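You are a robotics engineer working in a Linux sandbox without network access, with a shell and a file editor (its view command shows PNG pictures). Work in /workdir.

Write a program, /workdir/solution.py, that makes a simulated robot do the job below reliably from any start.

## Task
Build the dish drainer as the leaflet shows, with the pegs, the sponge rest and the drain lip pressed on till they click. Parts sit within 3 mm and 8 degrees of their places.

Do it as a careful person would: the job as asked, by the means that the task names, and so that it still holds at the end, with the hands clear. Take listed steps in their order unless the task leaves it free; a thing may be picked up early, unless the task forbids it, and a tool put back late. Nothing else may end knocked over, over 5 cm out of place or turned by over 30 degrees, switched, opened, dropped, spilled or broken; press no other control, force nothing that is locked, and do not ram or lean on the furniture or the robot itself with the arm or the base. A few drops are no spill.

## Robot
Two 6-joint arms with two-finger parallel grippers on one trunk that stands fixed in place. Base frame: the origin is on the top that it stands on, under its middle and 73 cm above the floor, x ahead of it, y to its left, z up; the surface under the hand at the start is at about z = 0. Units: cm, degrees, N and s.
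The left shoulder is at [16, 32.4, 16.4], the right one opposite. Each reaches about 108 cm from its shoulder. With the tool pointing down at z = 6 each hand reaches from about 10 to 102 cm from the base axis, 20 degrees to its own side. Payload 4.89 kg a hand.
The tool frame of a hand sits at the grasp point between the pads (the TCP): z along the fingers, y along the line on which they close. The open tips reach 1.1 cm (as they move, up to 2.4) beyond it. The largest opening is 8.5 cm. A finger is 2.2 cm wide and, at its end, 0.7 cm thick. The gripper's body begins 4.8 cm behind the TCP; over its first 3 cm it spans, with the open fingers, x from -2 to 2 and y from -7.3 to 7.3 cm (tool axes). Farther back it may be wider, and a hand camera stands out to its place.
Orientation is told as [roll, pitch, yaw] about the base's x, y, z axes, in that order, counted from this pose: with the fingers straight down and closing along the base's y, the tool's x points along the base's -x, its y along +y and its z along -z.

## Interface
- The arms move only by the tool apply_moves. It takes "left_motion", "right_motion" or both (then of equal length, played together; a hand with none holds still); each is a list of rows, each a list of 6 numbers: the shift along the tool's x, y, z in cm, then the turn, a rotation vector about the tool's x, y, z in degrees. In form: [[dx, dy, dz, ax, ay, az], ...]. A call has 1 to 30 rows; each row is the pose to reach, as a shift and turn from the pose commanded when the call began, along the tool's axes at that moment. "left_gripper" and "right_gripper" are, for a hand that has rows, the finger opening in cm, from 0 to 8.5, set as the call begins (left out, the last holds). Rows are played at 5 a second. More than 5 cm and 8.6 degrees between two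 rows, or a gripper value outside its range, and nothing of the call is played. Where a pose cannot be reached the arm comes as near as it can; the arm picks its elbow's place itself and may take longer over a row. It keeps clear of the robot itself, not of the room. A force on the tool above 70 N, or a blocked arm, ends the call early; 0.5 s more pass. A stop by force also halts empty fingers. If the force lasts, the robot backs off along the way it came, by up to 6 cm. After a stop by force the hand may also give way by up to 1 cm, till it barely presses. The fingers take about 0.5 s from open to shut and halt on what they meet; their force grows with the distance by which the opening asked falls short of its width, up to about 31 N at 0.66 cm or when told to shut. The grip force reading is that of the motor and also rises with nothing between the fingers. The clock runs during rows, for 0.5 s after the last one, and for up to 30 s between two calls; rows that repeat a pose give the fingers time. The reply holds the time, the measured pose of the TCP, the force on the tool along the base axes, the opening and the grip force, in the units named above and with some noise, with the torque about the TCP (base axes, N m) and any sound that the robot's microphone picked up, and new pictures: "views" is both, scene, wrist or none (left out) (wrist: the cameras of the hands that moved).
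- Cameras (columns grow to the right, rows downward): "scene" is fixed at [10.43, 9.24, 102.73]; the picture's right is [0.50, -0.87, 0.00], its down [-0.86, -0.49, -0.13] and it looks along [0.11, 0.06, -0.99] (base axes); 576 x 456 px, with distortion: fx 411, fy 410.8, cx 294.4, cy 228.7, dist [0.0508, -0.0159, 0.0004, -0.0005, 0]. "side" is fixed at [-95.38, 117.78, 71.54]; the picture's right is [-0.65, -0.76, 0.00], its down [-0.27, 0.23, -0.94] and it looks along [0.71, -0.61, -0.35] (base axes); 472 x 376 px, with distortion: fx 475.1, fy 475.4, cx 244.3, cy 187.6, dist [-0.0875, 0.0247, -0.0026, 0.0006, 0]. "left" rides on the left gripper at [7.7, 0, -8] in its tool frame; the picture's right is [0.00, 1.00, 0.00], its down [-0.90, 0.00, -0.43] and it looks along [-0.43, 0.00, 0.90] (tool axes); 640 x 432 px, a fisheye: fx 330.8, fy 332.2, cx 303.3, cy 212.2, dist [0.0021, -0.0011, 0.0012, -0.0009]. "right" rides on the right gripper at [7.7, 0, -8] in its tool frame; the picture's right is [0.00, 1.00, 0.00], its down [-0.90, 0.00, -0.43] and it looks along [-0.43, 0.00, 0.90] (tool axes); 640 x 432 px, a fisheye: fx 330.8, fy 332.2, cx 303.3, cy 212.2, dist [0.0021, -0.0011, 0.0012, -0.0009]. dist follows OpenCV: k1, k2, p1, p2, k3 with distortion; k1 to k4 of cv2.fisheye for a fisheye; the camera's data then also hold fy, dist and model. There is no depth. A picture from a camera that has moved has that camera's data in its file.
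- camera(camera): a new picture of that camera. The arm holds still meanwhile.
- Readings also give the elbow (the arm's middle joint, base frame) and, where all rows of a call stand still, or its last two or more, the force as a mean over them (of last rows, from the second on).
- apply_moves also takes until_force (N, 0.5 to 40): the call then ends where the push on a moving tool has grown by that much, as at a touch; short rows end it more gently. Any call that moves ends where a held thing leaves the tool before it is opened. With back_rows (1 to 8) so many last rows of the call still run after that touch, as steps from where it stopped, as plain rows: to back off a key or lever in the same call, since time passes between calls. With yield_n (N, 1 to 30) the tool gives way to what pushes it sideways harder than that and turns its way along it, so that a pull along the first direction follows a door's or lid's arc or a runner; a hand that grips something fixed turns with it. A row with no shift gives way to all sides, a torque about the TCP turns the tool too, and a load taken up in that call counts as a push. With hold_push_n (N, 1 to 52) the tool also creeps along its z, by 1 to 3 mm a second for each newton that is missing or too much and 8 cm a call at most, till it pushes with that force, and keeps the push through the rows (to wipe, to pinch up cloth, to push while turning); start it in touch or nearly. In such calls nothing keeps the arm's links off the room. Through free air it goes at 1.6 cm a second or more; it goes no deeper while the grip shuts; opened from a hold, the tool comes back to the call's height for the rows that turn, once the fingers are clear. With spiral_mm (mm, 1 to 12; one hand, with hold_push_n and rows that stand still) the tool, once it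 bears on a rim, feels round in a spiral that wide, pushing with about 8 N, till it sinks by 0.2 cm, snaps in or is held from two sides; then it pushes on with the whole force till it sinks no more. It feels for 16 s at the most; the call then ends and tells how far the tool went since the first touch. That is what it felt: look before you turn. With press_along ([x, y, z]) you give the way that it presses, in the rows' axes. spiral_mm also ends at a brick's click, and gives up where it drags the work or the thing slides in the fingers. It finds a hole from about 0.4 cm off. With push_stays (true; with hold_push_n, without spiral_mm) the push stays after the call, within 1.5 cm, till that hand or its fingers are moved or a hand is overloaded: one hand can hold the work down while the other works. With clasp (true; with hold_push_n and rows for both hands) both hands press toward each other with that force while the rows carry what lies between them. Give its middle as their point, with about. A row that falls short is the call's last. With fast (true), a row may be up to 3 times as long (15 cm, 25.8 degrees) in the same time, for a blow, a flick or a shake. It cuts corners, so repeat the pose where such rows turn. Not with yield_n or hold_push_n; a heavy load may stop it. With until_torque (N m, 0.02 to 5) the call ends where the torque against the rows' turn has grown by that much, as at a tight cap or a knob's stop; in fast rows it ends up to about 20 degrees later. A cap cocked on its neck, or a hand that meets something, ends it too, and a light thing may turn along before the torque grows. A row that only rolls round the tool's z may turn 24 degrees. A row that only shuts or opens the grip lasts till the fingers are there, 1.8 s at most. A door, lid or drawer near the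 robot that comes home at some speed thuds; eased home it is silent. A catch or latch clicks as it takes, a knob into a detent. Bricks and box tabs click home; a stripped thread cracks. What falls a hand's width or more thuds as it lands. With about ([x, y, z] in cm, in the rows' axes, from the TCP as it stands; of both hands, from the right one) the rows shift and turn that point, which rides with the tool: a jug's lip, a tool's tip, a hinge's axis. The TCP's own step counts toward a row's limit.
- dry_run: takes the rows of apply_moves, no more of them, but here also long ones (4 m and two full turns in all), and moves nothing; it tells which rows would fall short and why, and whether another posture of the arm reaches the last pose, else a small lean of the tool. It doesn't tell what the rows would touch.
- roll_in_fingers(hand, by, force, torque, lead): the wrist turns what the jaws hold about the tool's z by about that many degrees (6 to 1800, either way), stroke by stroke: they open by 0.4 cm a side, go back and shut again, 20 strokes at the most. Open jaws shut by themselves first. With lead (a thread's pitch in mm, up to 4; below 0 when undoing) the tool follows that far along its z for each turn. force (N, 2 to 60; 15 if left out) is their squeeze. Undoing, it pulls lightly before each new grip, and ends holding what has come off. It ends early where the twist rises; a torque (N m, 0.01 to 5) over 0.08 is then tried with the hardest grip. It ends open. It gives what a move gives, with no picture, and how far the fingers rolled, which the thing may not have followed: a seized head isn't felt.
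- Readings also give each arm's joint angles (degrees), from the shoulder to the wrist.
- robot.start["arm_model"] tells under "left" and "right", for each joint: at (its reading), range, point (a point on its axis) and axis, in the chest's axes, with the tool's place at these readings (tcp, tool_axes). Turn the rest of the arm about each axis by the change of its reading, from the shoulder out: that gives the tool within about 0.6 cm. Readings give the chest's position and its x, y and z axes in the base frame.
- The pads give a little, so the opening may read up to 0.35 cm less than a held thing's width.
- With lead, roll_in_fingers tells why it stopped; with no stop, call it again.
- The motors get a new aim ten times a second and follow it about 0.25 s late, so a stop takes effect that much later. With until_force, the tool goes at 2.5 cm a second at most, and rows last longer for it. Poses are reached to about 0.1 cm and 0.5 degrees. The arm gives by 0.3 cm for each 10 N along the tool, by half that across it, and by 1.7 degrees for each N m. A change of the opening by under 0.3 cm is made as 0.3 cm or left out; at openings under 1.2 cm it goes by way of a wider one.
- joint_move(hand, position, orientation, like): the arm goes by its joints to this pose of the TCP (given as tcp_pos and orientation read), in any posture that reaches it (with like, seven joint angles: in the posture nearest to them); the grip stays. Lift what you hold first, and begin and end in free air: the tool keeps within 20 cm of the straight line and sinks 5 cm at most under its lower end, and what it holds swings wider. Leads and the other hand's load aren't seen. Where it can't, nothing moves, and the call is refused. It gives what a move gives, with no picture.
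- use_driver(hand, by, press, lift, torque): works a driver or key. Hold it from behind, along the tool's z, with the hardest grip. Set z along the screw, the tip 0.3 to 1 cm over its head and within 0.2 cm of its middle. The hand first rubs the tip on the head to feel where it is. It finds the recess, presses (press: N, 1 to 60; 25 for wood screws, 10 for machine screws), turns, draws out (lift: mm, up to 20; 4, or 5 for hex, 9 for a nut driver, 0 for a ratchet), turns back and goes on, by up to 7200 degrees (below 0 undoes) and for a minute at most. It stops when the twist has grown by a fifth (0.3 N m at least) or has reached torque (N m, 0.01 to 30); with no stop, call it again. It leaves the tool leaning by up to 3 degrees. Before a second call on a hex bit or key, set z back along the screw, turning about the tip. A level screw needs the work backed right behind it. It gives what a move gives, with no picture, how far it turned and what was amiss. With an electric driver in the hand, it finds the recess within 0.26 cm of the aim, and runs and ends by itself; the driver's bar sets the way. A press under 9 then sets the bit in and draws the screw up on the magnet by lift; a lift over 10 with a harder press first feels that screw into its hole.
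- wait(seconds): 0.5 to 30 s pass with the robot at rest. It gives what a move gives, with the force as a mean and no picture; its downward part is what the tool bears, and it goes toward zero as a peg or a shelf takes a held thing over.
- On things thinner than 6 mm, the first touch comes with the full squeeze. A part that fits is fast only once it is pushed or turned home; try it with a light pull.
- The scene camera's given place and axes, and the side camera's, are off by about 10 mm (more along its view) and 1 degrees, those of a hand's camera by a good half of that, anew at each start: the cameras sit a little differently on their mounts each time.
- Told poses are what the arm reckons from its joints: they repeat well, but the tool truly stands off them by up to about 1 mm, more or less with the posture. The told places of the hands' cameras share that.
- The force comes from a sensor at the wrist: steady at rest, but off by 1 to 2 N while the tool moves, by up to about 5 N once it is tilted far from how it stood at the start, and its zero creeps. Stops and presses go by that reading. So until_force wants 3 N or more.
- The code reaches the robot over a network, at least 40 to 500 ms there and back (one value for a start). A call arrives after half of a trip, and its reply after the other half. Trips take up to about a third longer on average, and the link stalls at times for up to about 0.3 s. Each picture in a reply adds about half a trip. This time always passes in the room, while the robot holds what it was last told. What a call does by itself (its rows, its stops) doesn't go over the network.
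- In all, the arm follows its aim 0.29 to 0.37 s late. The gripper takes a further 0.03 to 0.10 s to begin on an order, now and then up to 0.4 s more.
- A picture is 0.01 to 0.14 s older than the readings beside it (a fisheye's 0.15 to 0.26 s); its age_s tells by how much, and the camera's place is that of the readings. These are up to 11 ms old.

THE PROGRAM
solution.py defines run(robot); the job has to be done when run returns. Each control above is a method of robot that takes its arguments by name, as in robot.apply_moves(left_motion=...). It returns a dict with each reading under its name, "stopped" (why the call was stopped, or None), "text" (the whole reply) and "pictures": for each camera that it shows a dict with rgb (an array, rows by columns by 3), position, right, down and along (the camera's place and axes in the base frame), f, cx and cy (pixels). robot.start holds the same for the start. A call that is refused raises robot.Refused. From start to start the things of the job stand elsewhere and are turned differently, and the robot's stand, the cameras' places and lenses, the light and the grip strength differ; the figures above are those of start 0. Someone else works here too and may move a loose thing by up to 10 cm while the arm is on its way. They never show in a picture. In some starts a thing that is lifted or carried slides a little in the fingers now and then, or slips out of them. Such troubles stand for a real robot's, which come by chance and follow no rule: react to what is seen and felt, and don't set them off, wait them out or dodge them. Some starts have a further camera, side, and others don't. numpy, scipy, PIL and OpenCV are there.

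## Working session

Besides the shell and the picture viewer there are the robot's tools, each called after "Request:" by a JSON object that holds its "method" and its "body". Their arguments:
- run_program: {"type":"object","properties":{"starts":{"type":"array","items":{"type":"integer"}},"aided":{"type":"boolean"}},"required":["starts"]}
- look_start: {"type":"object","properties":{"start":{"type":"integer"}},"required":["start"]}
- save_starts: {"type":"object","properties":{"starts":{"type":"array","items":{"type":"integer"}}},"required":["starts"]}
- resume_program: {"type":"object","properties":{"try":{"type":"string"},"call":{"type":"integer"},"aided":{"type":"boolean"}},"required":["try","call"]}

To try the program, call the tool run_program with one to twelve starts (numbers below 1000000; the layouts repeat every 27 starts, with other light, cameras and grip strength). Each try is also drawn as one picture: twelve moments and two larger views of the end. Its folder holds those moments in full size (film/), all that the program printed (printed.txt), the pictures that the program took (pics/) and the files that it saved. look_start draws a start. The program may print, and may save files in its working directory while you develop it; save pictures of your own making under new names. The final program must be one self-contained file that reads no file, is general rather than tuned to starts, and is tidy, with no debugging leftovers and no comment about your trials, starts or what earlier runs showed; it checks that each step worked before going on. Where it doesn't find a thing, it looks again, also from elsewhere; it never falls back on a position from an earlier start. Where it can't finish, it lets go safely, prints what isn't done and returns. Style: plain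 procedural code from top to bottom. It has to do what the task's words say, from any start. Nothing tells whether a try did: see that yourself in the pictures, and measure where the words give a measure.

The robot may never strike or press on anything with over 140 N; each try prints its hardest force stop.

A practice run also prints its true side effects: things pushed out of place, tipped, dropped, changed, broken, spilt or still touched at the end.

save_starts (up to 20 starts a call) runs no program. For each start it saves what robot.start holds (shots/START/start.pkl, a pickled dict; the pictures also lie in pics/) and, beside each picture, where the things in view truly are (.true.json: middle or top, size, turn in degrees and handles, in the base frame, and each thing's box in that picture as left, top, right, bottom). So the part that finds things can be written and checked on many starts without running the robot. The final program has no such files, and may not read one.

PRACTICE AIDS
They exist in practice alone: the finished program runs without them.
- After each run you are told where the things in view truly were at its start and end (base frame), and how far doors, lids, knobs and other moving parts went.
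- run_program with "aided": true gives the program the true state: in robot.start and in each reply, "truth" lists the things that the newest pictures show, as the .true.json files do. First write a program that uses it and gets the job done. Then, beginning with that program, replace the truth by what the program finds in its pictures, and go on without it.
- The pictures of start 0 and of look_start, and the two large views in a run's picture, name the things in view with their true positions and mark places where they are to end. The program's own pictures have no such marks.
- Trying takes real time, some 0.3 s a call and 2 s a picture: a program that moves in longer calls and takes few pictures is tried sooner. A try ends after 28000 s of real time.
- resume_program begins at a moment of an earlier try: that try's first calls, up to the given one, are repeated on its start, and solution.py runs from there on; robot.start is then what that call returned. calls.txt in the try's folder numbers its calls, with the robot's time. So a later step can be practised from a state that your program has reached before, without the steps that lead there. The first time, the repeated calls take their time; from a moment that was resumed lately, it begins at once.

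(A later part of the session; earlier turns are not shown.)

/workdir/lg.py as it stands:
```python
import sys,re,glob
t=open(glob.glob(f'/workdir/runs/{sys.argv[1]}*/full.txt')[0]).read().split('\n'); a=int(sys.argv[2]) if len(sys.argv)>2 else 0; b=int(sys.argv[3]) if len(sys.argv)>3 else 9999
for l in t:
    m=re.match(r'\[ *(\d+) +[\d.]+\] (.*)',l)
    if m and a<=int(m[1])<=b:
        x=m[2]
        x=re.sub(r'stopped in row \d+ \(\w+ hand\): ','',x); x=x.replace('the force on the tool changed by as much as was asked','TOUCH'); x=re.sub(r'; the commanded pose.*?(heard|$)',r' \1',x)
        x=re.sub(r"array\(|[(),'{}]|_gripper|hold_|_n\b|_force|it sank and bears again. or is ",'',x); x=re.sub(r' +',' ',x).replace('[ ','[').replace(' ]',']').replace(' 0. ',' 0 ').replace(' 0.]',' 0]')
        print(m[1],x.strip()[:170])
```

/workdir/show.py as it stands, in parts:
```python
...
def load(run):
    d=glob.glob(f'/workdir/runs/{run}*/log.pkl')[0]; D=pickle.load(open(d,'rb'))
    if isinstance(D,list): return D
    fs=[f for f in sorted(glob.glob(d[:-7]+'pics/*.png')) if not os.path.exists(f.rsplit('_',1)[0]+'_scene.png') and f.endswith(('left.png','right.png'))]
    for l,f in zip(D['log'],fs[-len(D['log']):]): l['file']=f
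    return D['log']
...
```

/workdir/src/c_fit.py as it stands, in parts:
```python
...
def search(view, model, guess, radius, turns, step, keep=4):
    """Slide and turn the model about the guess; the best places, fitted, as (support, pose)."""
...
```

Request:
{"method": "run_program", "body": {"starts": [4,5,6,7,8,9,10,11,12,23,24,25], "aided": true}}

```text
start 4: the program ran to its end; ended at 839 s after 341 calls; force stops 0; side effects: none; picture: runs/025_start4/film.png
truly, at the start (base frame, cm): drainer base middle [22.5, -0.6, 1.5], turned -120.0 degrees; plate hoop middle [26.8, 35.6, 4.8], turned -97.0 degrees; plate hoop middle [26.3, 32.0, 4.8], turned -97.0 degrees; plate hoop middle [25.9, 28.4, 4.8], turned -97.0 degrees; plate hoop middle [25.4, 24.9, 4.8], turned -97.0 degrees; cutlery holder middle [34.5, -23.7, 4.3], turned -98.0 degrees; cutlery divider middle [31.8, -36.2, 5.4], turned -88.0 degrees; bottle peg middle [35.7, 34.5, 6.3], turned 83.0 degrees; bottle peg middle [35.3, 30.9, 6.3], turned 83.0 degrees; bottle peg middle [34.8, 27.3, 6.3], turned 83.0 degrees; bottle peg middle [34.4, 23.7, 6.3], turned 83.0 degrees; sponge rest middle [18.1, -24.2, 1.4], turned -97.0 degrees; drain lip middle [20.8, -39.1, 0.8], turned -80.0 degrees; drainer leaflet middle [53.9, 8.9, 13.3], turned -97.0 degrees; packing block middle [28.7, 29.9, 1.6], turned -97.0 degrees; slotted block middle [31.8, -36.2, 1.2], turned -88.0 degrees
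truly, at the end (base frame, cm): drainer base middle [22.5, -0.6, 1.5], turned -120.0 degrees; plate hoop middle [25.6, 1.7, 5.0], turned 60.0 degrees; plate hoop middle [27.3, 4.7, 5.0], turned 60.0 degrees; plate hoop middle [29.1, 7.6, 5.0], turned -120.0 degrees; plate hoop middle [30.7, 10.6, 5.0], turned -120.0 degrees; cutlery holder middle [20.4, -13.4, 6.3], turned -120.0 degrees; cutlery divider middle [20.4, -13.5, 7.4], turned -120.0 degrees; bottle peg middle [26.2, -3.2, 6.5], turned -1.0 degrees; bottle peg middle [18.9, 1.2, 6.5], turned -1.0 degrees; bottle peg middle [16.1, -3.6, 6.5], turned -1.0 degrees; bottle peg middle [23.4, -7.9, 6.5], turned 30.0 degrees; sponge rest middle [12.4, -8.8, 3.4], turned -121.0 degrees; drain lip middle [18.9, 11.6, 2.8], turned -120.0 degrees
The dish drainer is built.
[117  347.3] TROUBLE divider in follow the divider slipped out of the fingers
[130  374.4] TROUBLE divider in pick the divider is not between the fingers
[168  463.3] TROUBLE hoop 1 in follow the hoop 1 slipped out of the fingers
[341  838.5] END mm li1 re2 ho2 di2 ho0 ho1 ho0 ho1 pe1 pe1 pe1 pe0
[341  838.5] END cpu 193

start 5: the program ran to its end; ended at 769 s after 296 calls; force stops 0; side effects: none; picture: runs/025_start5/film.png
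truly, at the start (base frame, cm): drainer base middle [25.6, -2.7, 1.5], turned 162.0 degrees; plate hoop middle [28.8, 34.5, 4.8], turned -98.0 degrees; plate hoop middle [28.3, 31.0, 4.8], turned -98.0 degrees; plate hoop middle [27.8, 27.4, 4.8], turned -98.0 degrees; plate hoop middle [27.3, 23.8, 4.8], turned -98.0 degrees; cutlery holder middle [36.2, -22.8, 4.3], turned 128.0 degrees; cutlery divider middle [22.0, -30.1, 5.4], turned -75.0 degrees; bottle peg middle [37.7, 33.3, 6.3], turned 82.0 degrees; bottle peg middle [37.2, 29.7, 6.3], turned 82.0 degrees; bottle peg middle [36.7, 26.2, 6.3], turned 82.0 degrees; bottle peg middle [36.2, 22.6, 6.3], turned 82.0 degrees; sponge rest middle [10.1, -28.6, 1.4], turned 50.0 degrees; drain lip middle [41.2, -36.0, 0.8], turned -18.0 degrees; drainer leaflet middle [56.4, 2.2, 13.3], turned -89.0 degrees; packing block middle [30.6, 28.8, 1.6], turned -98.0 degrees; slotted block middle [22.0, -30.1, 1.2], turned -75.0 degrees
truly, at the end (base frame, cm): drainer base middle [25.6, -2.9, 1.5], turned 161.0 degrees; plate hoop middle [38.2, -8.8, 5.0], turned 162.0 degrees; plate hoop middle [34.9, -7.7, 5.0], turned 161.0 degrees; plate hoop middle [31.7, -6.6, 5.0], turned 161.0 degrees; plate hoop middle [28.5, -5.5, 5.0], turned 162.0 degrees; cutlery holder middle [12.5, -3.5, 6.3], turned 162.0 degrees; cutlery divider middle [12.5, -3.6, 7.4], turned -19.0 degrees; bottle peg middle [26.6, 1.0, 6.5], turned 11.0 degrees; bottle peg middle [21.4, 2.7, 6.5], turned -19.0 degrees; bottle peg middle [23.9, -7.1, 6.5], turned -19.0 degrees; bottle peg middle [18.7, -5.3, 6.5], turned 11.0 degrees; sponge rest middle [15.5, 5.3, 3.4], turned -19.0 degrees; drain lip middle [36.8, 3.1, 2.8], turned 161.0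 degrees
The dish drainer is built.
[ 86  284.5] TROUBLE holder in inspect_holder the holder's ribs cannot be seen
[296  768.5] END mm li2 re1 ho0 di1 ho0 ho0 ho0 ho0 pe1 pe0 pe1 pe1
[296  768.5] END cpu 168

start 6: the program ran to its end; ended at 2535 s after 1123 calls; force stops 0; side effects: none; picture: runs/025_start6/film.png
truly, at the start (base frame, cm): drainer base middle [29.1, 2.7, 1.5], turned -13.0 degrees; plate hoop middle [24.3, 34.3, 4.8], turned -104.0 degrees; plate hoop middle [23.5, 30.8, 4.8], turned -104.0 degrees; plate hoop middle [22.6, 27.3, 4.8], turned -104.0 degrees; plate hoop middle [21.7, 23.8, 4.8], turned -104.0 degrees; cutlery holder middle [40.6, -19.9, 4.3], turned 128.0 degrees; cutlery divider middle [29.1, -20.0, 5.4], turned -112.0 degrees; bottle peg middle [33.1, 32.1, 6.3], turned 76.0 degrees; bottle peg middle [32.2, 28.6, 6.3], turned 76.0 degrees; bottle peg middle [31.3, 25.1, 6.3], turned 76.0 degrees; bottle peg middle [30.4, 21.6, 6.3], turned 76.0 degrees; sponge rest middle [33.7, -33.1, 1.4], turned 86.0 degrees; drain lip middle [24.7, -36.6, 0.8], turned 79.0 degrees; drainer leaflet middle [60.4, 5.9, 13.3], turned -88.0 degrees; packing block middle [25.5, 28.4, 1.6], turned -104.0 degrees; slotted block middle [29.1, -20.0, 1.2], turned -112.0 degrees
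truly, at the end (base frame, cm): drainer base middle [29.1, 2.7, 1.5], turned -13.0 degrees; plate hoop middle [25.8, 4.9, 5.0], turned 167.0 degrees; plate hoop middle [22.6, 5.7, 5.0], turned 168.0 degrees; plate hoop middle [16.0, 8.5, 2.3], turned 165.0 degrees; plate hoop middle [21.0, 21.0, 3.5], turned -104.0 degrees; cutlery holder middle [42.0, 4.8, 6.3], turned 168.0 degrees; cutlery divider middle [42.1, 4.9, 7.4], turned -12.0 degrees; bottle peg middle [33.1, 32.1, 6.3], turned 76.0 degrees; bottle peg middle [32.2, 28.6, 6.3], turned 76.0 degrees; bottle peg middle [31.4, 25.1, 6.3], turned 76.0 degrees; bottle peg middle [30.5, 21.6, 6.3], turned 76.0 degrees; sponge rest middle [40.0, -4.3, 3.4], turned 168.0 degrees; drain lip middle [18.6, -4.4, 2.8], turned -12.0 degrees
Stopped, as the grip on the hoop 4 failed. Not fitted: hoop 3, hoop 4, peg 1, peg 2, peg 3, peg 4.
[206  536.2] TROUBLE holder in insert the holder does not go in
[418 1011.0] TROUBLE hoop 3 in insert the hoop 3 does not go in
[548 1282.3] TROUBLE hoop 3 in insert the hoop 3 does not go in
[551 1289.3]   >> put_back STEP cpu 162
[670 1523.3] TROUBLE hoop 3 in insert the hoop 3 does not go in
[803 1815.8] TROUBLE hoop 3 in check_seat the hoop 3 is not in its seat
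[960 2176.9] TROUBLE hoop 4 in insert the hoop 4 does not go in
[1089 2449.2] TROUBLE hoop 4 in insert the hoop 4 does not go in
[1092 2456.4]   >> put_back STEP cpu 205
[1110 2500.3] TROUBLE hoop 4 in pick the grip on the hoop 4 failed
[1121 2528.2] TROUBLE hoop 4 in pick the grip on the hoop 4 failed
[1123 2534.6] END mm li2 re2 ho2 di3 ho30/90 ho34 ho0 ho1 pe146 pe230 pe167 pe243
[1123 2534.6] END cpu 213

start 7: the program ran to its end; ended at 906 s after 301 calls; force stops 0; side effects: none; picture: runs/025_start7/film.png
truly, at the start (base frame, cm): drainer base middle [19.5, 16.8, 1.5], turned 8.0 degrees; plate hoop middle [32.2, 48.8, 4.8], turned -117.0 degrees; plate hoop middle [30.5, 45.6, 4.8], turned -117.0 degrees; plate hoop middle [28.9, 42.3, 4.8], turned -117.0 degrees; plate hoop middle [27.3, 39.1, 4.8], turned -117.0 degrees; cutlery holder middle [38.8, -9.2, 4.3], turned -148.0 degrees; cutlery divider middle [35.1, -17.9, 5.4], turned -105.0 degrees; bottle peg middle [40.2, 44.7, 6.3], turned 63.0 degrees; bottle peg middle [38.6, 41.5, 6.3], turned 63.0 degrees; bottle peg middle [36.9, 38.3, 6.3], turned 63.0 degrees; bottle peg middle [35.3, 35.1, 6.3], turned 63.0 degrees; sponge rest middle [21.3, -11.0, 1.4], turned 141.0 degrees; drain lip middle [21.2, -26.4, 0.8], turned 90.0 degrees; filter housing middle [34.0, 87.5, 6.2], turned 90.0 degrees; filter housing middle [34.0, 78.7, 6.2], turned 90.0 degrees; filter housing middle [34.0, 69.9, 6.2], turned 90.0 degrees
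truly, at the end (base frame, cm): drainer base middle [19.4, 16.8, 1.5], turned 8.0 degrees; plate hoop middle [15.7, 17.8, 5.0], turned -172.0 degrees; plate hoop middle [5.6, 16.3, 5.0], turned -172.0 degrees; plate hoop middle [12.3, 17.3, 5.0], turned -172.0 degrees; plate hoop middle [8.9, 16.8, 5.0], turned -172.0 degrees; cutlery holder middle [30.9, 23.3, 6.3], turned -172.0 degrees; cutlery divider middle [31.0, 23.2, 7.4], turned -172.0 degrees; bottle peg middle [25.8, 13.7, 6.5], turned 8.0 degrees; bottle peg middle [20.3, 12.9, 6.5], turned -22.0 degrees; bottle peg middle [24.6, 22.1, 6.5], turned 7.0 degrees; bottle peg middle [19.1, 21.3, 6.5], turned 8.0 degrees; sponge rest middle [32.1, 14.1, 3.4], turned -172.0 degrees; drain lip middle [12.1, 6.4, 2.8], turned 9.0 degrees
The dish drainer is built.
[ 76  336.6] TROUBLE rest in pick the rest is not where it was
[301  906.0] END mm li2 re1 ho1 di2 ho1 ho0 ho0 ho1 pe0 pe1 pe1 pe1
[301  906.0] END cpu 187

start 8: the program ran to its end; ended at 1340 s after 602 calls; force stops 0; side effects: none; picture: runs/025_start8/film.png
truly, at the start (base frame, cm): drainer base middle [34.0, 3.9, 1.5], turned -180.0 degrees; plate hoop middle [37.9, 32.7, 4.8], turned -127.0 degrees; plate hoop middle [35.7, 29.8, 4.8], turned -127.0 degrees; plate hoop middle [33.5, 26.9, 4.8], turned -127.0 degrees; plate hoop middle [31.4, 24.1, 4.8], turned -127.0 degrees; cutlery holder middle [38.4, -12.2, 4.3], turned -165.0 degrees; cutlery divider middle [38.0, -27.4, 5.4], turned -89.0 degrees; bottle peg middle [45.1, 27.2, 6.3], turned 53.0 degrees; bottle peg middle [42.9, 24.3, 6.3], turned 53.0 degrees; bottle peg middle [40.7, 21.5, 6.3], turned 53.0 degrees; bottle peg middle [38.5, 18.6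, 6.3], turned 53.0 degrees; sponge rest middle [25.7, -24.0, 1.4], turned 78.0 degrees; drain lip middle [21.8, -42.2, 0.8], turned 58.0 degrees; drainer leaflet middle [61.9, -5.0, 13.3], turned -90.0 degrees; slotted block middle [38.0, -27.4, 1.2], turned -89.0 degrees; packing block middle [36.7, 26.8, 1.6], turned -127.0 degrees
truly, at the end (base frame, cm): drainer base middle [34.1, 3.9, 1.5], turned -180.0 degrees; plate hoop middle [47.9, 2.5, 5.0], turned -180.0 degrees; plate hoop middle [44.5, 2.4, 5.0], turned -179.0 degrees; plate hoop middle [41.1, 2.5, 5.0], turned -180.0 degrees; plate hoop middle [37.7, 2.4, 5.0], turned -179.0 degrees; cutlery holder middle [21.9, -1.0, 6.3], turned -179.0 degrees; cutlery divider middle [22.0, -1.0, 7.4], turned 1.0 degrees; bottle peg middle [33.8, -0.6, 6.5], turned -3.0 degrees; bottle peg middle [28.3, -0.7, 6.5], turned -1.0 degrees; bottle peg middle [33.8, 7.8, 6.5], turned 0.0 degrees; bottle peg middle [28.3, 7.8, 6.5], turned 28.0 degrees; sponge rest middle [21.8, 8.3, 3.4], turned -179.0 degrees; drain lip middle [42.7, 13.2, 2.8], turned -179.0 degrees
The dish drainer is built.
[ 35  125.4]   >> shift STEP cpu 127
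[217  488.1] TROUBLE holder in insert the holder does not go in
[352  728.7] TROUBLE holder in insert the holder does not go in
[361  751.0]   >> put_back STEP cpu 168
[377  789.8] TROUBLE holder in follow the holder slipped out of the fingers
[602 1339.8] END mm li2 re1 ho1 di1 ho1 ho0 ho1 ho0 pe0 pe1 pe1 pe1
[602 1339.8] END cpu 225

start 9: the program ran to its end; ended at 754 s after 291 calls; force stops 0; side effects: none; picture: runs/025_start9/film.png
truly, at the start (base frame, cm): drainer base middle [24.3, -10.7, 1.5], turned -97.0 degrees; plate hoop middle [21.9, 29.4, 4.8], turned -104.0 degrees; plate hoop middle [21.0, 25.9, 4.8], turned -104.0 degrees; plate hoop middle [20.1, 22.4, 4.8], turned -104.0 degrees; plate hoop middle [19.3, 19.0, 4.8], turned -104.0 degrees; cutlery holder middle [41.8, -12.0, 4.3], turned 144.0 degrees; cutlery divider middle [31.3, -40.1, 5.4], turned -89.0 degrees; bottle peg middle [30.6, 27.3, 6.3], turned 76.0 degrees; bottle peg middle [29.7, 23.8, 6.3], turned 76.0 degrees; bottle peg middle [28.9, 20.3, 6.3], turned 76.0 degrees; bottle peg middle [28.0, 16.8, 6.3], turned 76.0 degrees; sponge rest middle [19.3, -34.2, 1.4], turned 93.0 degrees; drain lip middle [44.0, -39.7, 0.8], turned 62.0 degrees; drainer leaflet middle [60.1, -6.6, 13.3], turned -90.0 degrees; slotted block middle [31.3, -40.1, 1.2], turned -89.0 degrees; packing block middle [23.1, 23.6, 1.6], turned -104.0 degrees
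truly, at the end (base frame, cm): drainer base middle [24.2, -10.8, 1.5], turned -97.0 degrees; plate hoop middle [27.0, -0.6, 5.0], turned 83.0 degrees; plate hoop middle [27.5, 2.7, 5.0], turned -97.0 degrees; plate hoop middle [26.6, -4.0, 5.0], turned -97.0 degrees; plate hoop middle [26.2, -7.4, 5.0], turned -97.0 degrees; cutlery holder middle [27.5, -23.4, 6.3], turned 83.0 degrees; cutlery divider middle [27.5, -23.5, 7.4], turned -97.0 degrees; bottle peg middle [28.7, -11.6, 6.5], turned 23.0 degrees; bottle peg middle [20.2, -10.6, 6.5], turned 24.0 degrees; bottle peg middle [28.1, -17.1, 6.5], turned 54.0 degrees; bottle peg middle [19.6, -16.1, 6.5], turned 53.0 degrees; sponge rest middle [18.3, -22.3, 3.4], turned 83.0 degrees; drain lip middle [16.1, -1.0, 2.8], turned -97.0 degrees
The dish drainer is built.
[291  753.5] END mm li1 re2 ho1 di0 ho1 ho1 ho1 ho1 pe1 pe0 pe1 pe1
[291  753.5] END cpu 159

start 10: the program ran to its end; ended at 690 s after 286 calls; force stops 0; side effects: none; picture: runs/025_start10/film.png
truly, at the start (base frame, cm): drainer base middle [25.5, -9.3, 1.5], turned -91.0 degrees; plate hoop middle [29.6, 23.9, 4.8], turned -70.0 degrees; plate hoop middle [30.8, 20.5, 4.8], turned -70.0 degrees; plate hoop middle [32.1, 17.2, 4.8], turned -70.0 degrees; plate hoop middle [33.3, 13.8, 4.8], turned -70.0 degrees; cutlery holder middle [43.2, -3.0, 4.3], turned 135.0 degrees; cutlery divider middle [36.3, -31.9, 5.4], turned -87.0 degrees; bottle peg middle [38.0, 27.1, 6.3], turned 110.0 degrees; bottle peg middle [39.3, 23.7, 6.3], turned 110.0 degrees; bottle peg middle [40.5, 20.3, 6.3], turned 110.0 degrees; bottle peg middle [41.8, 16.9, 6.3], turned 110.0 degrees; sponge rest middle [35.2, -44.7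, 1.4], turned 49.0 degrees; drain lip middle [50.9, -44.1, 0.8], turned 149.0 degrees; drainer leaflet middle [60.7, -8.4, 13.3], turned -89.0 degrees; slotted block middle [36.3, -31.9, 1.2], turned -87.0 degrees; packing block middle [33.8, 19.8, 1.6], turned -70.0 degrees
truly, at the end (base frame, cm): drainer base middle [25.5, -9.3, 1.5], turned -91.0 degrees; plate hoop middle [27.2, 1.1, 5.0], turned -92.0 degrees; plate hoop middle [27.2, -2.3, 5.0], turned -92.0 degrees; plate hoop middle [27.3, 4.5, 5.0], turned -92.0 degrees; plate hoop middle [27.0, -5.7, 5.0], turned -92.0 degrees; cutlery holder middle [30.1, -21.6, 6.3], turned 89.0 degrees; cutlery divider middle [30.1, -21.6, 7.4], turned -91.0 degrees; bottle peg middle [30.0, -9.7, 6.5], turned 89.0 degrees; bottle peg middle [21.5, -9.6, 6.5], turned 89.0 degrees; bottle peg middle [29.9, -15.2, 6.5], turned 91.0 degrees; bottle peg middle [21.4, -15.1, 6.5], turned 89.0 degrees; sponge rest middle [20.7, -21.4, 3.4], turned 89.0 degrees; drain lip middle [16.4, -0.4, 2.8], turned -91.0 degrees
The dish drainer is built.
[286  690.2] END mm li1 re1 ho0 di0 ho1 ho0 ho1 ho1 pe0 pe1 pe0 pe1
[286  690.2] END cpu 164

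start 11: the program ran to its end; ended at 797 s after 311 calls; force stops 0; side effects: none; picture: runs/025_start11/film.png
truly, at the start (base frame, cm): drainer base middle [25.5, -10.6, 1.5], turned -176.0 degrees; plate hoop middle [23.2, 32.2, 4.8], turned -107.0 degrees; plate hoop middle [22.1, 28.7, 4.8], turned -107.0 degrees; plate hoop middle [21.1, 25.3, 4.8], turned -107.0 degrees; plate hoop middle [20.1, 21.8, 4.8], turned -107.0 degrees; cutlery holder middle [38.0, -27.4, 4.3], turned 35.0 degrees; cutlery divider middle [43.3, -37.2, 5.4], turned -84.0 degrees; bottle peg middle [31.8, 29.6, 6.3], turned 73.0 degrees; bottle peg middle [30.8, 26.2, 6.3], turned 73.0 degrees; bottle peg middle [29.7, 22.7, 6.3], turned 73.0 degrees; bottle peg middle [28.7, 19.3, 6.3], turned 73.0 degrees; sponge rest middle [26.8, -28.4, 1.4], turned -93.0 degrees; drain lip middle [33.6, -37.1, 0.8], turned 57.0 degrees; drainer leaflet middle [58.7, -4.2, 13.3], turned -93.0 degrees; slotted block middle [43.3, -37.2, 1.2], turned -84.0 degrees
truly, at the end (base frame, cm): drainer base middle [25.5, -10.6, 1.5], turned -176.0 degrees; plate hoop middle [39.4, -11.2, 5.0], turned -177.0 degrees; plate hoop middle [36.0, -11.5, 5.0], turned -177.0 degrees; plate hoop middle [32.6, -11.7, 5.0], turned -177.0 degrees; plate hoop middle [29.3, -11.9, 5.0], turned -176.0 degrees; cutlery holder middle [13.7, -16.1, 6.3], turned 3.0 degrees; cutlery divider middle [13.6, -16.1, 7.4], turned 3.0 degrees; bottle peg middle [25.0, -6.6, 6.5], turned 3.0 degrees; bottle peg middle [19.5, -7.0, 6.5], turned 3.0 degrees; bottle peg middle [25.5, -15.1, 6.5], turned 1.0 degrees; bottle peg middle [20.0, -15.5, 6.5], turned 63.0 degrees; sponge rest middle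 [13.1, -6.8, 3.4], turned 4.0 degrees; drain lip middle [33.7, -0.8, 2.8], turned -177.0 degrees
The dish drainer is built.
[131  383.7] TROUBLE hoop 1 in follow the hoop 1 slipped out of the fingers
[205  545.1] TROUBLE hoop 4 in follow the hoop 4 slipped out of the fingers
[213  564.6]   >> return_to STEP cpu 160
[299  764.1]   >> return_to STEP cpu 180
[311  796.7] END mm li2 re2 ho1 di2 ho1 ho1 ho1 ho1 pe0 pe1 pe0 pe1
[311  796.7] END cpu 184

start 12: the program ran to its end; ended at 715 s after 282 calls; force stops 0; side effects: none; picture: runs/025_start12/film.png
truly, at the start (base frame, cm): drainer base middle [26.7, -5.8, 1.5], turned -50.0 degrees; plate hoop middle [30.8, 29.8, 4.8], turned -77.0 degrees; plate hoop middle [31.6, 26.3, 4.8], turned -77.0 degrees; plate hoop middle [32.4, 22.8, 4.8], turned -77.0 degrees; plate hoop middle [33.2, 19.3, 4.8], turned -77.0 degrees; cutlery holder middle [21.9, -42.3, 4.3], turned 44.0 degrees; cutlery divider middle [33.8, -31.8, 5.4], turned -70.0 degrees; bottle peg middle [39.5, 31.9, 6.3], turned 103.0 degrees; bottle peg middle [40.3, 28.3, 6.3], turned 103.0 degrees; bottle peg middle [41.2, 24.8, 6.3], turned 103.0 degrees; bottle peg middle [42.0, 21.3, 6.3], turned 103.0 degrees; sponge rest middle [46.9, -31.2, 1.4], turned 113.0 degrees; drain lip middle [23.4, -31.7, 0.8], turned 23.0 degrees; drainer leaflet middle [59.6, 0.0, 13.3], turned -96.0 degrees; slotted block middle [33.8, -31.8, 1.2], turned -70.0 degrees; packing block middle [34.5, 25.1, 1.6], turned -77.0 degrees
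truly, at the end (base frame, cm): drainer base middle [26.7, -5.8, 1.5], turned -50.0 degrees; plate hoop middle [23.4, 0.5, 5.0], turned -50.0 degrees; plate hoop middle [25.6, -2.1, 5.0], turned -50.0 degrees; plate hoop middle [21.2, 3.1, 5.0], turned -50.0 degrees; plate hoop middle [19.1, 5.7, 5.0], turned -50.0 degrees; cutlery holder middle [38.3, -12.1, 6.3], turned 130.0 degrees; cutlery divider middle [38.3, -12.1, 7.4], turned -50.0 degrees; bottle peg middle [30.4, -3.2, 6.5], turned 70.0 degrees; bottle peg middle [33.9, -7.5, 6.5], turned 70.0 degrees; bottle peg middle [23.9, -8.7, 6.5], turned 70.0 degrees; bottle peg middle [27.4, -12.9, 6.5], turned 103.0 degrees; sponge rest middle [31.1, -18.1, 3.4], turned 130.0 degrees; drain lip middle [14.1, -5.1, 2.8], turned -50.0 degrees
The dish drainer is built.
[282  714.8] END mm li1 re1 ho1 di1 ho1 ho0 ho1 ho1 pe1 pe1 pe2 pe1
[282  714.8] END cpu 162

start 23: the program ran to its end; ended at 745 s after 288 calls; force stops 0; side effects: none; picture: runs/025_start23/film.png
truly, at the start (base frame, cm): drainer base middle [26.0, 1.0, 1.5], turned -140.0 degrees; plate hoop middle [33.7, 36.7, 4.8], turned -91.0 degrees; plate hoop middle [33.7, 33.1, 4.8], turned -91.0 degrees; plate hoop middle [33.6, 29.5, 4.8], turned -91.0 degrees; plate hoop middle [33.5, 25.9, 4.8], turned -91.0 degrees; cutlery holder middle [51.0, -29.2, 4.3], turned 176.0 degrees; cutlery divider middle [38.5, -30.3, 5.4], turned -122.0 degrees; bottle peg middle [42.7, 36.5, 6.3], turned 89.0 degrees; bottle peg middle [42.7, 32.9, 6.3], turned 89.0 degrees; bottle peg middle [42.6, 29.3, 6.3], turned 89.0 degrees; bottle peg middle [42.5, 25.7, 6.3], turned 89.0 degrees; sponge rest middle [9.3, -24.3,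 1.4], turned 44.0 degrees; drain lip middle [22.2, -30.6, 0.8], turned -141.0 degrees; slotted block middle [38.5, -30.3, 1.2], turned -122.0 degrees; drainer leaflet middle [58.8, 0.8, 13.3], turned -97.0 degrees; packing block middle [36.2, 31.3, 1.6], turned -91.0 degrees
truly, at the end (base frame, cm): drainer base middle [26.0, 1.0, 1.5], turned -140.0 degrees; plate hoop middle [29.8, 2.2, 5.0], turned -140.0 degrees; plate hoop middle [32.4, 4.3, 5.0], turned -140.0 degrees; plate hoop middle [37.6, 8.6, 5.0], turned -140.0 degrees; plate hoop middle [35.0, 6.4, 5.0], turned -140.0 degrees; cutlery holder middle [19.7, -10.5, 6.3], turned -140.0 degrees; cutlery divider middle [19.7, -10.5, 7.4], turned -140.0 degrees; bottle peg middle [28.7, -2.7, 6.5], turned 9.0 degrees; bottle peg middle [19.0, 0.3, 6.5], turned -21.0 degrees; bottle peg middle [23.2, 3.9, 6.5], turned 40.0 degrees; bottle peg middle [24.4, -6.2, 6.5], turned 42.0 degrees; sponge rest middle [13.7, -3.3, 3.4], turned 39.0 degrees; drain lip middle [26.8, 13.7, 2.8], turned -140.0 degrees
The dish drainer is built.
[163  449.1] TROUBLE hoop 3 in follow the hoop 3 slipped out of the fingers
[288  745.0] END mm li1 re2 ho0 di0 ho1 ho2 ho1 ho1 pe1 pe0 pe1 pe0
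[288  745.0] END cpu 171

start 24: the program ran to its end; ended at 767 s after 293 calls; force stops 0; side effects: none; picture: runs/025_start24/film.png
truly, at the start (base frame, cm): drainer base middle [24.1, 6.7, 1.5], turned 180.0 degrees; plate hoop middle [22.9, 33.4, 4.8], turned -108.0 degrees; plate hoop middle [21.8, 30.0, 4.8], turned -108.0 degrees; plate hoop middle [20.7, 26.5, 4.8], turned -108.0 degrees; plate hoop middle [19.6, 23.1, 4.8], turned -108.0 degrees; cutlery holder middle [25.4, -27.6, 4.3], turned 119.0 degrees; cutlery divider middle [33.0, -18.6, 5.4], turned -70.0 degrees; bottle peg middle [31.5, 30.7, 6.3], turned 72.0 degrees; bottle peg middle [30.4, 27.2, 6.3], turned 72.0 degrees; bottle peg middle [29.3, 23.8, 6.3], turned 72.0 degrees; bottle peg middle [28.2, 20.4, 6.3], turned 72.0 degrees; sponge rest middle [13.4, -16.6, 1.4], turned 118.0 degrees; drain lip middle [51.5, -15.4, 0.8], turned -128.0 degrees; drainer leaflet middle [58.4, 13.9, 13.3], turned -89.0 degrees; filter housing middle [34.0, 59.9, 6.2], turned 90.0 degrees; slotted block middle [33.0, -18.6, 1.2], turned -70.0 degrees
truly, at the end (base frame, cm): drainer base middle [24.2, 6.6, 1.5], turned 179.0 degrees; plate hoop middle [38.0, 4.9, 5.0], turned 179.0 degrees; plate hoop middle [34.6, 5.0, 5.0], turned 179.0 degrees; plate hoop middle [31.1, 5.0, 5.0], turned 179.0 degrees; plate hoop middle [27.7, 5.0, 5.0], turned 179.0 degrees; cutlery holder middle [12.0, 2.0, 6.3], turned 179.0 degrees; cutlery divider middle [12.0, 2.1, 7.4], turned -1.0 degrees; bottle peg middle [23.8, 2.1, 6.5], turned -1.0 degrees; bottle peg middle [18.3, 2.1, 6.5], turned -1.0 degrees; bottle peg middle [24.0, 10.6, 6.5], turned -1.0 degrees; bottle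 peg middle [18.5, 10.6, 6.5], turned 29.0 degrees; sponge rest middle [12.0, 11.3, 3.4], turned 180.0 degrees; drain lip middle [33.0, 15.7, 2.8], turned 180.0 degrees
The dish drainer is built.
[293  766.9] END mm li1 re0 ho1 di1 ho0 ho1 ho1 ho1 pe0 pe0 pe1 pe1
[293  766.9] END cpu 157

start 25: the program ran to its end; ended at 772 s after 303 calls; force stops 0; side effects: none; picture: runs/025_start25/film.png
truly, at the start (base frame, cm): drainer base middle [26.7, -5.1, 1.5], turned -71.0 degrees; plate hoop middle [24.2, 32.6, 4.8], turned -118.0 degrees; plate hoop middle [22.6, 29.5, 4.8], turned -118.0 degrees; plate hoop middle [20.9, 26.3, 4.8], turned -118.0 degrees; plate hoop middle [19.2, 23.1, 4.8], turned -118.0 degrees; cutlery holder middle [31.0, -28.3, 4.3], turned -110.0 degrees; cutlery divider middle [35.0, -42.2, 5.4], turned -72.0 degrees; bottle peg middle [32.2, 28.5, 6.3], turned 62.0 degrees; bottle peg middle [30.5, 25.3, 6.3], turned 62.0 degrees; bottle peg middle [28.9, 22.1, 6.3], turned 62.0 degrees; bottle peg middle [27.2, 18.9, 6.3], turned 62.0 degrees; sponge rest middle [45.7, -32.5, 1.4], turned 61.0 degrees; drain lip middle [24.1, -39.8, 0.8], turned -107.0 degrees; drainer leaflet middle [55.0, 2.3, 13.3], turned -97.0 degrees; slotted block middle [35.0, -42.2, 1.2], turned -72.0 degrees
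truly, at the end (base frame, cm): drainer base middle [26.7, -5.1, 1.5], turned -71.0 degrees; plate hoop middle [27.0, -1.2, 5.0], turned 109.0 degrees; plate hoop middle [25.9, 2.0, 5.0], turned 109.0 degrees; plate hoop middle [24.7, 5.2, 5.0], turned 109.0 degrees; plate hoop middle [23.7, 8.4, 5.0], turned -71.0 degrees; cutlery holder middle [35.1, -15.1, 6.3], turned -71.0 degrees; cutlery divider middle [35.1, -15.1, 7.4], turned -71.0 degrees; bottle peg middle [31.1, -4.0, 6.5], turned -12.0 degrees; bottle peg middle [32.9, -9.2, 6.5], turned -12.0 degrees; bottle peg middle [23.1, -6.7, 6.5], turned -11.0 degrees; bottle peg middle [24.8, -12.0, 6.5], turned -12.0 degrees; sponge rest middle [26.4, -18.1, 3.4], turned 109.0 degrees; drain lip middle [15.2, 0.1, 2.8], turned -71.0 degrees
The dish drainer is built.
[303  771.8] END mm li1 re1 ho1 di1 ho1 ho0 ho1 ho1 pe1 pe1 pe1 pe1
[303  771.8] END cpu 168
```

```bash
cd /workdir; cp -r src src_v6; python lg.py 025_start6 280 440 | grep -v "until" | cut -c1-170; python lg.py 025_start6 300 420 | grep until | awk '{print $1,$6,$7,$8}' | tr -d '[]' | tr '\n' ';' | cut -c1-1500
```

```text
282 held [0. 0.02 0 0. 0 0.03] tip [0. 0.02 0] sup 0.69 56
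282 TRUE-prior tool axes [0.07 0.03 0.01] tilt 0 prior tilt 0.1
282 locate base True [29.08 2.75 0 -12.57 0] moved [-0.02 0.02 0.04] sup 0.88 174
286 locate base True [29.08 2.75 0 -12.56 0] moved [-0. -0. 0.01] sup 0.83 160
287 l push: 10 p [22.71 5.72 10.31] F [-0.85 -0.85 8.31] gap 0.55 |
289 sitting hoop 2 0.45 [-0.03 -0. -0. 0 0.01 -0.12]
291 locate base True [29.07 2.73 0 -12.55 0] moved [-0. -0.02 0.01] sup 0.87 179
291 sitting hoop 2 0.66 [-0. -0. -0. 0 -0.26 -0.05]
291 ===== hoop 3 cpu 154
292 pick hoop 3 left lean 10 w 0.6 cost 2.2
294 locate pack True [31.75 26.86 0 -103.98 0] moved [-0.03 0.02 0.08] sup 0.61 236
297 locate pack True [31.79 26.85 0 -104.19 0] moved [0. 0.04 -0.22] sup 0.52 174
298 l left: 0.0 p [22.87 27.25 10.07] F [-0.93 0.68 1.04] gap 0.55 |
301 held [-0. 0.06 0 -0.34 -0. -0.05] tip [-0. 0.11 -0.] sup 0.44 29
301 TRUE-prior tool axes [-0. -0.07 0.02] tilt 1 prior tilt 0.3
301 locate base True [29.08 2.7 0 -12.56 0] moved [0.02 -0.03 -0.01] sup 0.89 157
332 held [-0. 0.01 -0. 0.37 -0. -0.02] tip [-0. -0.05 0] sup 0.49 29
332 TRUE-prior tool axes [0.04 -0.2 -0.02] tilt 2 prior tilt 0.2
332 locate base True [29.08 2.7 0 -12.53 0] moved [0. 0.01 0.03] sup 0.88 155
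361 held [0. 0.01 0 0.54 0 -0.02] tip [0. -0.08 0] sup 0.50 30
361 TRUE-prior tool axes [0.02 -0.31 0.03] tilt 3 prior tilt 0.2 SLID
361 locate base True [29.11 2.71 0 -12.55 0] moved [0.02 0.02 -0.01] sup 0.89 153
390 held [0. 0.01 0 1.2 0 0.31] tip [0. -0.2 -0.] sup 0.55 44
390 TRUE-prior tool axes [0.04 -0.31 -0.07] tilt 4 prior tilt 0.1 SLID
390 locate base True [29.1 2.7 0 -12.55 0] moved [-0.01 -0.02 -0.] sup 0.87 152
418 TROUBLE hoop 3 in insert the hoop 3 does not go in
418 >> recover cpu 157
421 find base 0.63 [29.09 2.75 0 -12.59 0]
421 >> aim_anew cpu 159
421 >> show_held cpu 159
426 study [0.06 0.09 0.1 1.76 1.18 -0.16] true-mid [[0.22 -0.23 0.17] 11] tilt 8.7
428 ===== hoop 3 cpu 159
431 held [0. -0.01 0 0.4 0 0.37] tip [0. -0.08 -0.] sup 0.57 45
431 TRUE-prior tool axes [-0.08 -0.35 -0.19] tilt 4 prior tilt 0.4 SLID
431 locate base True [29.11 2.69 0 -12.57 0] moved [0.04 -0.06 0.02] sup 0.90 157
304 19.18 6.18 11.68;306 18.94 5.38 11.69;308 19.13 6.2 11.69;310 19.22 6.3 11.66;312 19.09 6.03 11.68;314 19.13 6.26 11.68;316 18.95 6.17 11.68;318 19.34 6.21 11.7;320 19.21 6.07 11.7;322 19.22 6.47 11.67;324 19.11 5.83 11.67;326 19.01 6.45 11.69;328 18.96 6.01 11.7;330 19.39 6.38 11.68;335 19.0 5.36 11.67;337 19.22 5.94 11.7;339 19.25 6.61 11.69;341 19.12 5.74 11.67;343 19.02 6.57 11.69;345 19.01 5.85 11.68;347 19.31 6.5 11.68;349 19.22 5.85 11.67;351 18.84 6.2 11.69;353 19.43 6.15 11.66;355 18.93 6.33 11.67;357 18.83 6.18 11.68;359 19.39 6.24 11.63;364 18.99 5.4 11.67;366 19.4 6.04 11.63;368 19.15 6.7 11.69;370 18.94 5.76 11.66;372 19.33 6.75 11.67;374 19.23 5.58 11.65;376 19.0 6.54 11.67;378 18.9 5.99 11.69;380 19.41 6.49 11.68;382 19.3 5.86 11.71;384 19.31 6.74 11.67;386 19.03 5.64 11.66;388 18.97 6.65 11.66;393 19.02 5.4 11.66;395 18.83 5.84 11.69;397 19.5 6.54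 11.67;399 19.22 5.73 11.66;401 19.15 6.86 11.66;403 18.9 5.57 11.67;405 19.48 6.77 11.69;407 19.11 5.54 11.65;409 19.31 6.85 11.68;411 18.97 5.55 11.66;413 18.81 6.32 11.66;415 18.73 6.23 11.66;417 19.54 6.16 11.65;
```

```bash
cd /workdir && python lg.py 025_start8 88 225 | grep -v "until" | cut -c1-170; python lg.py 025_start8 95 218 | grep until | awk '{print $1,$6,$7,$8}' | tr -d '[]' | tr '\n' ';' | cut -c1-1500
```

```text
90 locate holder True [38.43 -12.1 0 15.39 0] moved [0.1 0.12 1.52] sup 0.74 139
90 ribs 111
90 ribs -2
90 locate holder True [38.38 -12.18 0 15.34 0] moved [-0.06 -0.06 -0.06] sup 0.74 140
90 ribs 18
90 ribs -4
91 pick holder right lean 0 w 5.6 cost 3.5
93 locate holder True [38.44 -12.15 0 16.03 0] moved [0.06 0.01 0.69] sup 0.62 177
96 locate holder True [38.43 -12.16 0 15.98 0] moved [-0.01 -0. -0.06] sup 0.56 177
97 r right: 0.0 p [38.48 -12.21 8.25] F [-0.04 0.13 0.15] gap 5.59 |
100 held [-0.07 0.01 0.12 -0.59 1.17 -0.09] tip [0.1 0.1 0.12] sup 0.60 177
100 TRUE-prior tool axes [0.01 0.02 0.28] tilt 1 prior tilt 0.5
100 locate base True [34.03 3.89 0 -179.63 0] moved [-0.02 0.01 -0.05] sup 0.84 104
131 held [-0.03 -0. -0.15 -0.01 0.07 -0.14] tip [-0.02 0 -0.15] sup 0.63 176
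131 TRUE-prior tool axes [-0.05 -0.01 -0.07] tilt 2 prior tilt 0.2
131 locate base True [34.03 3.9 0 -179.61 0] moved [0. -0.01 0.02] sup 0.84 97
160 held [0. -0. -0.12 0.02 -0.03 -0.11] tip [-0. -0.01 -0.12] sup 0.59 176
160 TRUE-prior tool axes [0.07 -0.1 0.02] tilt 2 prior tilt 0.3
160 locate base True [34.04 3.92 0 -179.54 0] moved [-0.02 -0.02 0.06] sup 0.83 103
189 held [-0. 0 -0.09 -0.11 0.06 -0.02] tip [0. 0.02 -0.1] sup 0.54 174
189 TRUE-prior tool axes [0.06 -0.07 0.02] tilt 1 prior tilt 0.2
189 locate base True [34.03 3.91 0 -179.53 0] moved [0.02 0.01 0.01] sup 0.82 97
217 TROUBLE holder in insert the holder does not go in
217 >> recover cpu 154
220 find base 0.15 [28.58 3.86 0 -179.61 0]
95 38.48 -12.21 8.22;103 21.84 -1.02 11.34;105 22.6 -0.99 11.42;107 21.84 -0.95 11.33;109 21.7 -1.04 11.49;111 21.92 -0.93 11.36;113 21.79 -1.15 11.48;115 21.91 -1.09 11.43;117 21.75 -0.91 11.5;119 21.91 -0.85 11.47;121 21.49 -1.02 11.49;123 22.13 -1.0 11.42;125 21.58 -1.04 11.5;127 22.02 -1.19 11.46;129 21.63 -0.87 11.49;134 22.65 -0.94 11.38;136 21.98 -0.93 11.34;138 21.37 -0.96 11.5;140 22.25 -1.03 11.46;142 21.43 -1.04 11.48;144 22.19 -1.13 11.45;146 21.43 -0.87 11.49;148 22.11 -0.81 11.51;150 21.83 -1.25 11.43;152 21.82 -0.78 11.44;154 21.68 -1.19 11.46;156 21.91 -1.33 11.44;158 21.69 -0.73 11.48;163 22.6 -0.95 11.36;165 22.03 -0.73 11.49;167 21.33 -1.14 11.49;169 22.29 -1.08 11.47;171 21.3 -0.86 11.48;173 22.33 -0.85 11.36;175 21.59 -1.22 11.48;177 22.04 -1.23 11.46;179 21.59 -0.83 11.48;181 22.06 -0.73 11.5;183 21.29 -1.0 11.52;185 22.35 -0.97 11.42;187 21.41 -1.23 11.48;192 22.54 -1.0 11.43;194 22.26 -1.16 11.46;196 21.42 -0.8 11.5;198 22.18 -0.77 11.5;200 21.21 -1.12 11.51;202 22.48 -1.1 11.46;204 21.12 -0.9 11.49;206 22.5 -0.9 11.38;208 21.05 -1.01 11.47;210 22.57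 -1.0 11.44;212 21.67 -1.38 11.45;214 21.91 -1.38 11.45;216 21.73 -0.65 11.52;
```

```bash
cd /workdir && cat t26.py; python t26.py 025_start6 "[282,301,332,361,390,431]" 6; cat > t37.py <<'E'
import re,glob,sys
for f in sorted(glob.glob(f'/workdir/runs/{sys.argv[1]}*/full.txt')):
    out=[];cur=None
    for l in open(f):
        m=re.search(r'===== (\w+ ?\d?)',l)
        if m: cur=[m[1].strip(),[]]; out.append(cur)
        m=re.search(r"\{'(until_force|hold_push_n)': ([\d.]+).*\} p \[.*, (.*?)\] F",l)
        if m and cur and (m[2]=='3.5' or m[1]!='until_force'): cur[1].append(('P' if m[1]!='until_force' else '')+m[3])
    print(f.split('/')[3][9:],'holder',[' '.join(z[:9]) for n,z in out if n=='holder' and z][:1],'hoops',[len(z)-1 for n,z in out if n.startswith('hoop') and z])
E
python t37.py 025
```

```text
from show import *
run=sys.argv[1]; calls=eval(sys.argv[2]); cols=int(sys.argv[3])
L=load(run); ims=[];tags=[]
for l in L:
    if l['call'] in calls:
        v=mk(l); job=l['state']; job['last']=l['last']; it=[]
        if job['held']: it=[(SHAPES[kind_of(job['held']['name'])],held_place(job))]
        ims.append(draw(v,it,size=1200//cols,full=True)); tags.append(f"{l['call']} {l['cam']}")
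mont(ims,'v/a.png',cols,1,tags)
10 holder ['10.29 P10.27'] hoops [3, 1, 1, 6]
11 holder ['10.35 P10.34'] hoops [1, 1, 1]
12 holder ['10.25 P10.22'] hoops [1, 1, 1, 1]
23 holder ['10.3 P10.29'] hoops [1, 1, 1, 1]
24 holder ['10.4 P10.36'] hoops [1, 1, 1, 1]
25 holder ['10.33 P10.32'] hoops [1, 1, 1, 8]
4 holder ['11.18 11.17 10.29 P10.27'] hoops [1, 1, 1, 4]
5 holder ['11.2 11.22 10.32 P10.31'] hoops [1, 1, 1, 3]
6 holder ['11.2 11.2 11.21 11.19 11.21 11.2 11.19 11.23 11.21'] hoops [1, 1, 52, 105, 47, 55, 55]
7 holder ['10.38 P10.35'] hoops [1, 1, 3, 1]
8 holder ['11.34 11.42 11.33 11.49 11.36 11.48 11.43 11.5 11.47'] hoops [1, 1, 1, 1]
9 holder ['10.48 P10.42'] hoops [1, 1, 1, 3]
```

View /workdir/v/a.png

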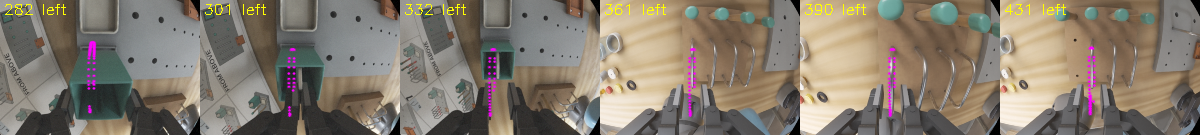

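```bash
cd /workdir && ls runs/025_start6/pics/*.png | sed 's/.*\///' | tr '\n' ' ' | cut -c1-1800; python - <<'E'
from show import *
print([l['call'] for l in load('025_start6')][60:])
E
```

```text
000_left.png 000_right.png 000_scene.png 000_side.png 002_left.png 005_left.png 007_left.png 010_right.png 013_right.png 016_right.png 021_right.png 024_right.png 027_right.png 030_right.png 033_right.png 040_left.png 043_left.png 045_left.png 048_left.png 051_left.png 057_left.png 060_left.png 067_left.png 072_left.png 076_left.png 081_right.png 084_right.png 089_right.png 099_right.png 101_right.png 1026_left.png 1029_right.png 1030_left.png 1031_right.png 1035_left.png 104_right.png 1067_left.png 107_right.png 1096_left.png 110_right.png 1125_left.png 1157_left.png 1159_left.png 115_right.png 1164_left.png 1170_left.png 1173_left.png 1178_left.png 1181_left.png 1184_left.png 1189_left.png 1189_scene.png 149_right.png 181_right.png 212_right.png 245_right.png 248_right.png 250_right.png 252_right.png 256_left.png 257_left.png 258_right.png 262_right.png 266_right.png 271_right.png 274_right.png 277_right.png 281_right.png 287_right.png 291_right.png 296_left.png 300_left.png 304_left.png 308_left.png 311_left.png 313_left.png 317_left.png 320_left.png 324_left.png 328_left.png 331_left.png 334_left.png 337_left.png 340_left.png 344_left.png 377_left.png 407_left.png 437_left.png 469_left.png 472_right.png 473_left.png 474_right.png 480_left.png 512_left.png 542_left.png 572_left.png 604_left.png 606_left.png 638_left.png 667_left.png 697_left.png 729_left.png 732_right.png 733_left.png 734_right.png 739_left.png 771_left.png 801_left.png 831_left.png 845_left.png 848_left.png 852_left.png 854_left.png 858_right.png 860_right.png 862_right.png 865_right.png 867_right.png 869_right.png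 871_right.png 874_right.png 876_right.png 878_right.png 880_right.png 882_right.png 884_right.png 886_right.png 888_right.png 893_left.png 896_left.png 901_left.png 932_left.png 962_left.
[294, 297, 301, 332, 361, 390, 421, 424, 425, 426, 431, 462, 491, 520, 551, 553, 584, 613, 642, 673, 676, 677, 678, 683, 714, 743, 773, 786, 789, 793, 795, 799, 801, 803, 806, 808, 810, 812, 814, 816, 818, 820, 822, 824, 826, 828, 833, 836, 840, 871, 900, 932, 963, 966, 967, 968, 972, 1003, 1032, 1061, 1092, 1094, 1099, 1105, 1108, 1113, 1116, 1119]
```

```bash
cd /workdir && sed -i "s#fs=\[f for f in sorted(glob.glob(d\[:-7\]+'pics/\*.png'))#fs=[f for f in sorted(glob.glob(d[:-7]+'pics/*.png'),key=lambda f:int(f.split('/')[-1].split('_')[0]))#" show.py && python show.py 025_start6 "[282,301,332,361,390,431]" 6 "(250,90,370,400)"
```

```text
(no output)
```

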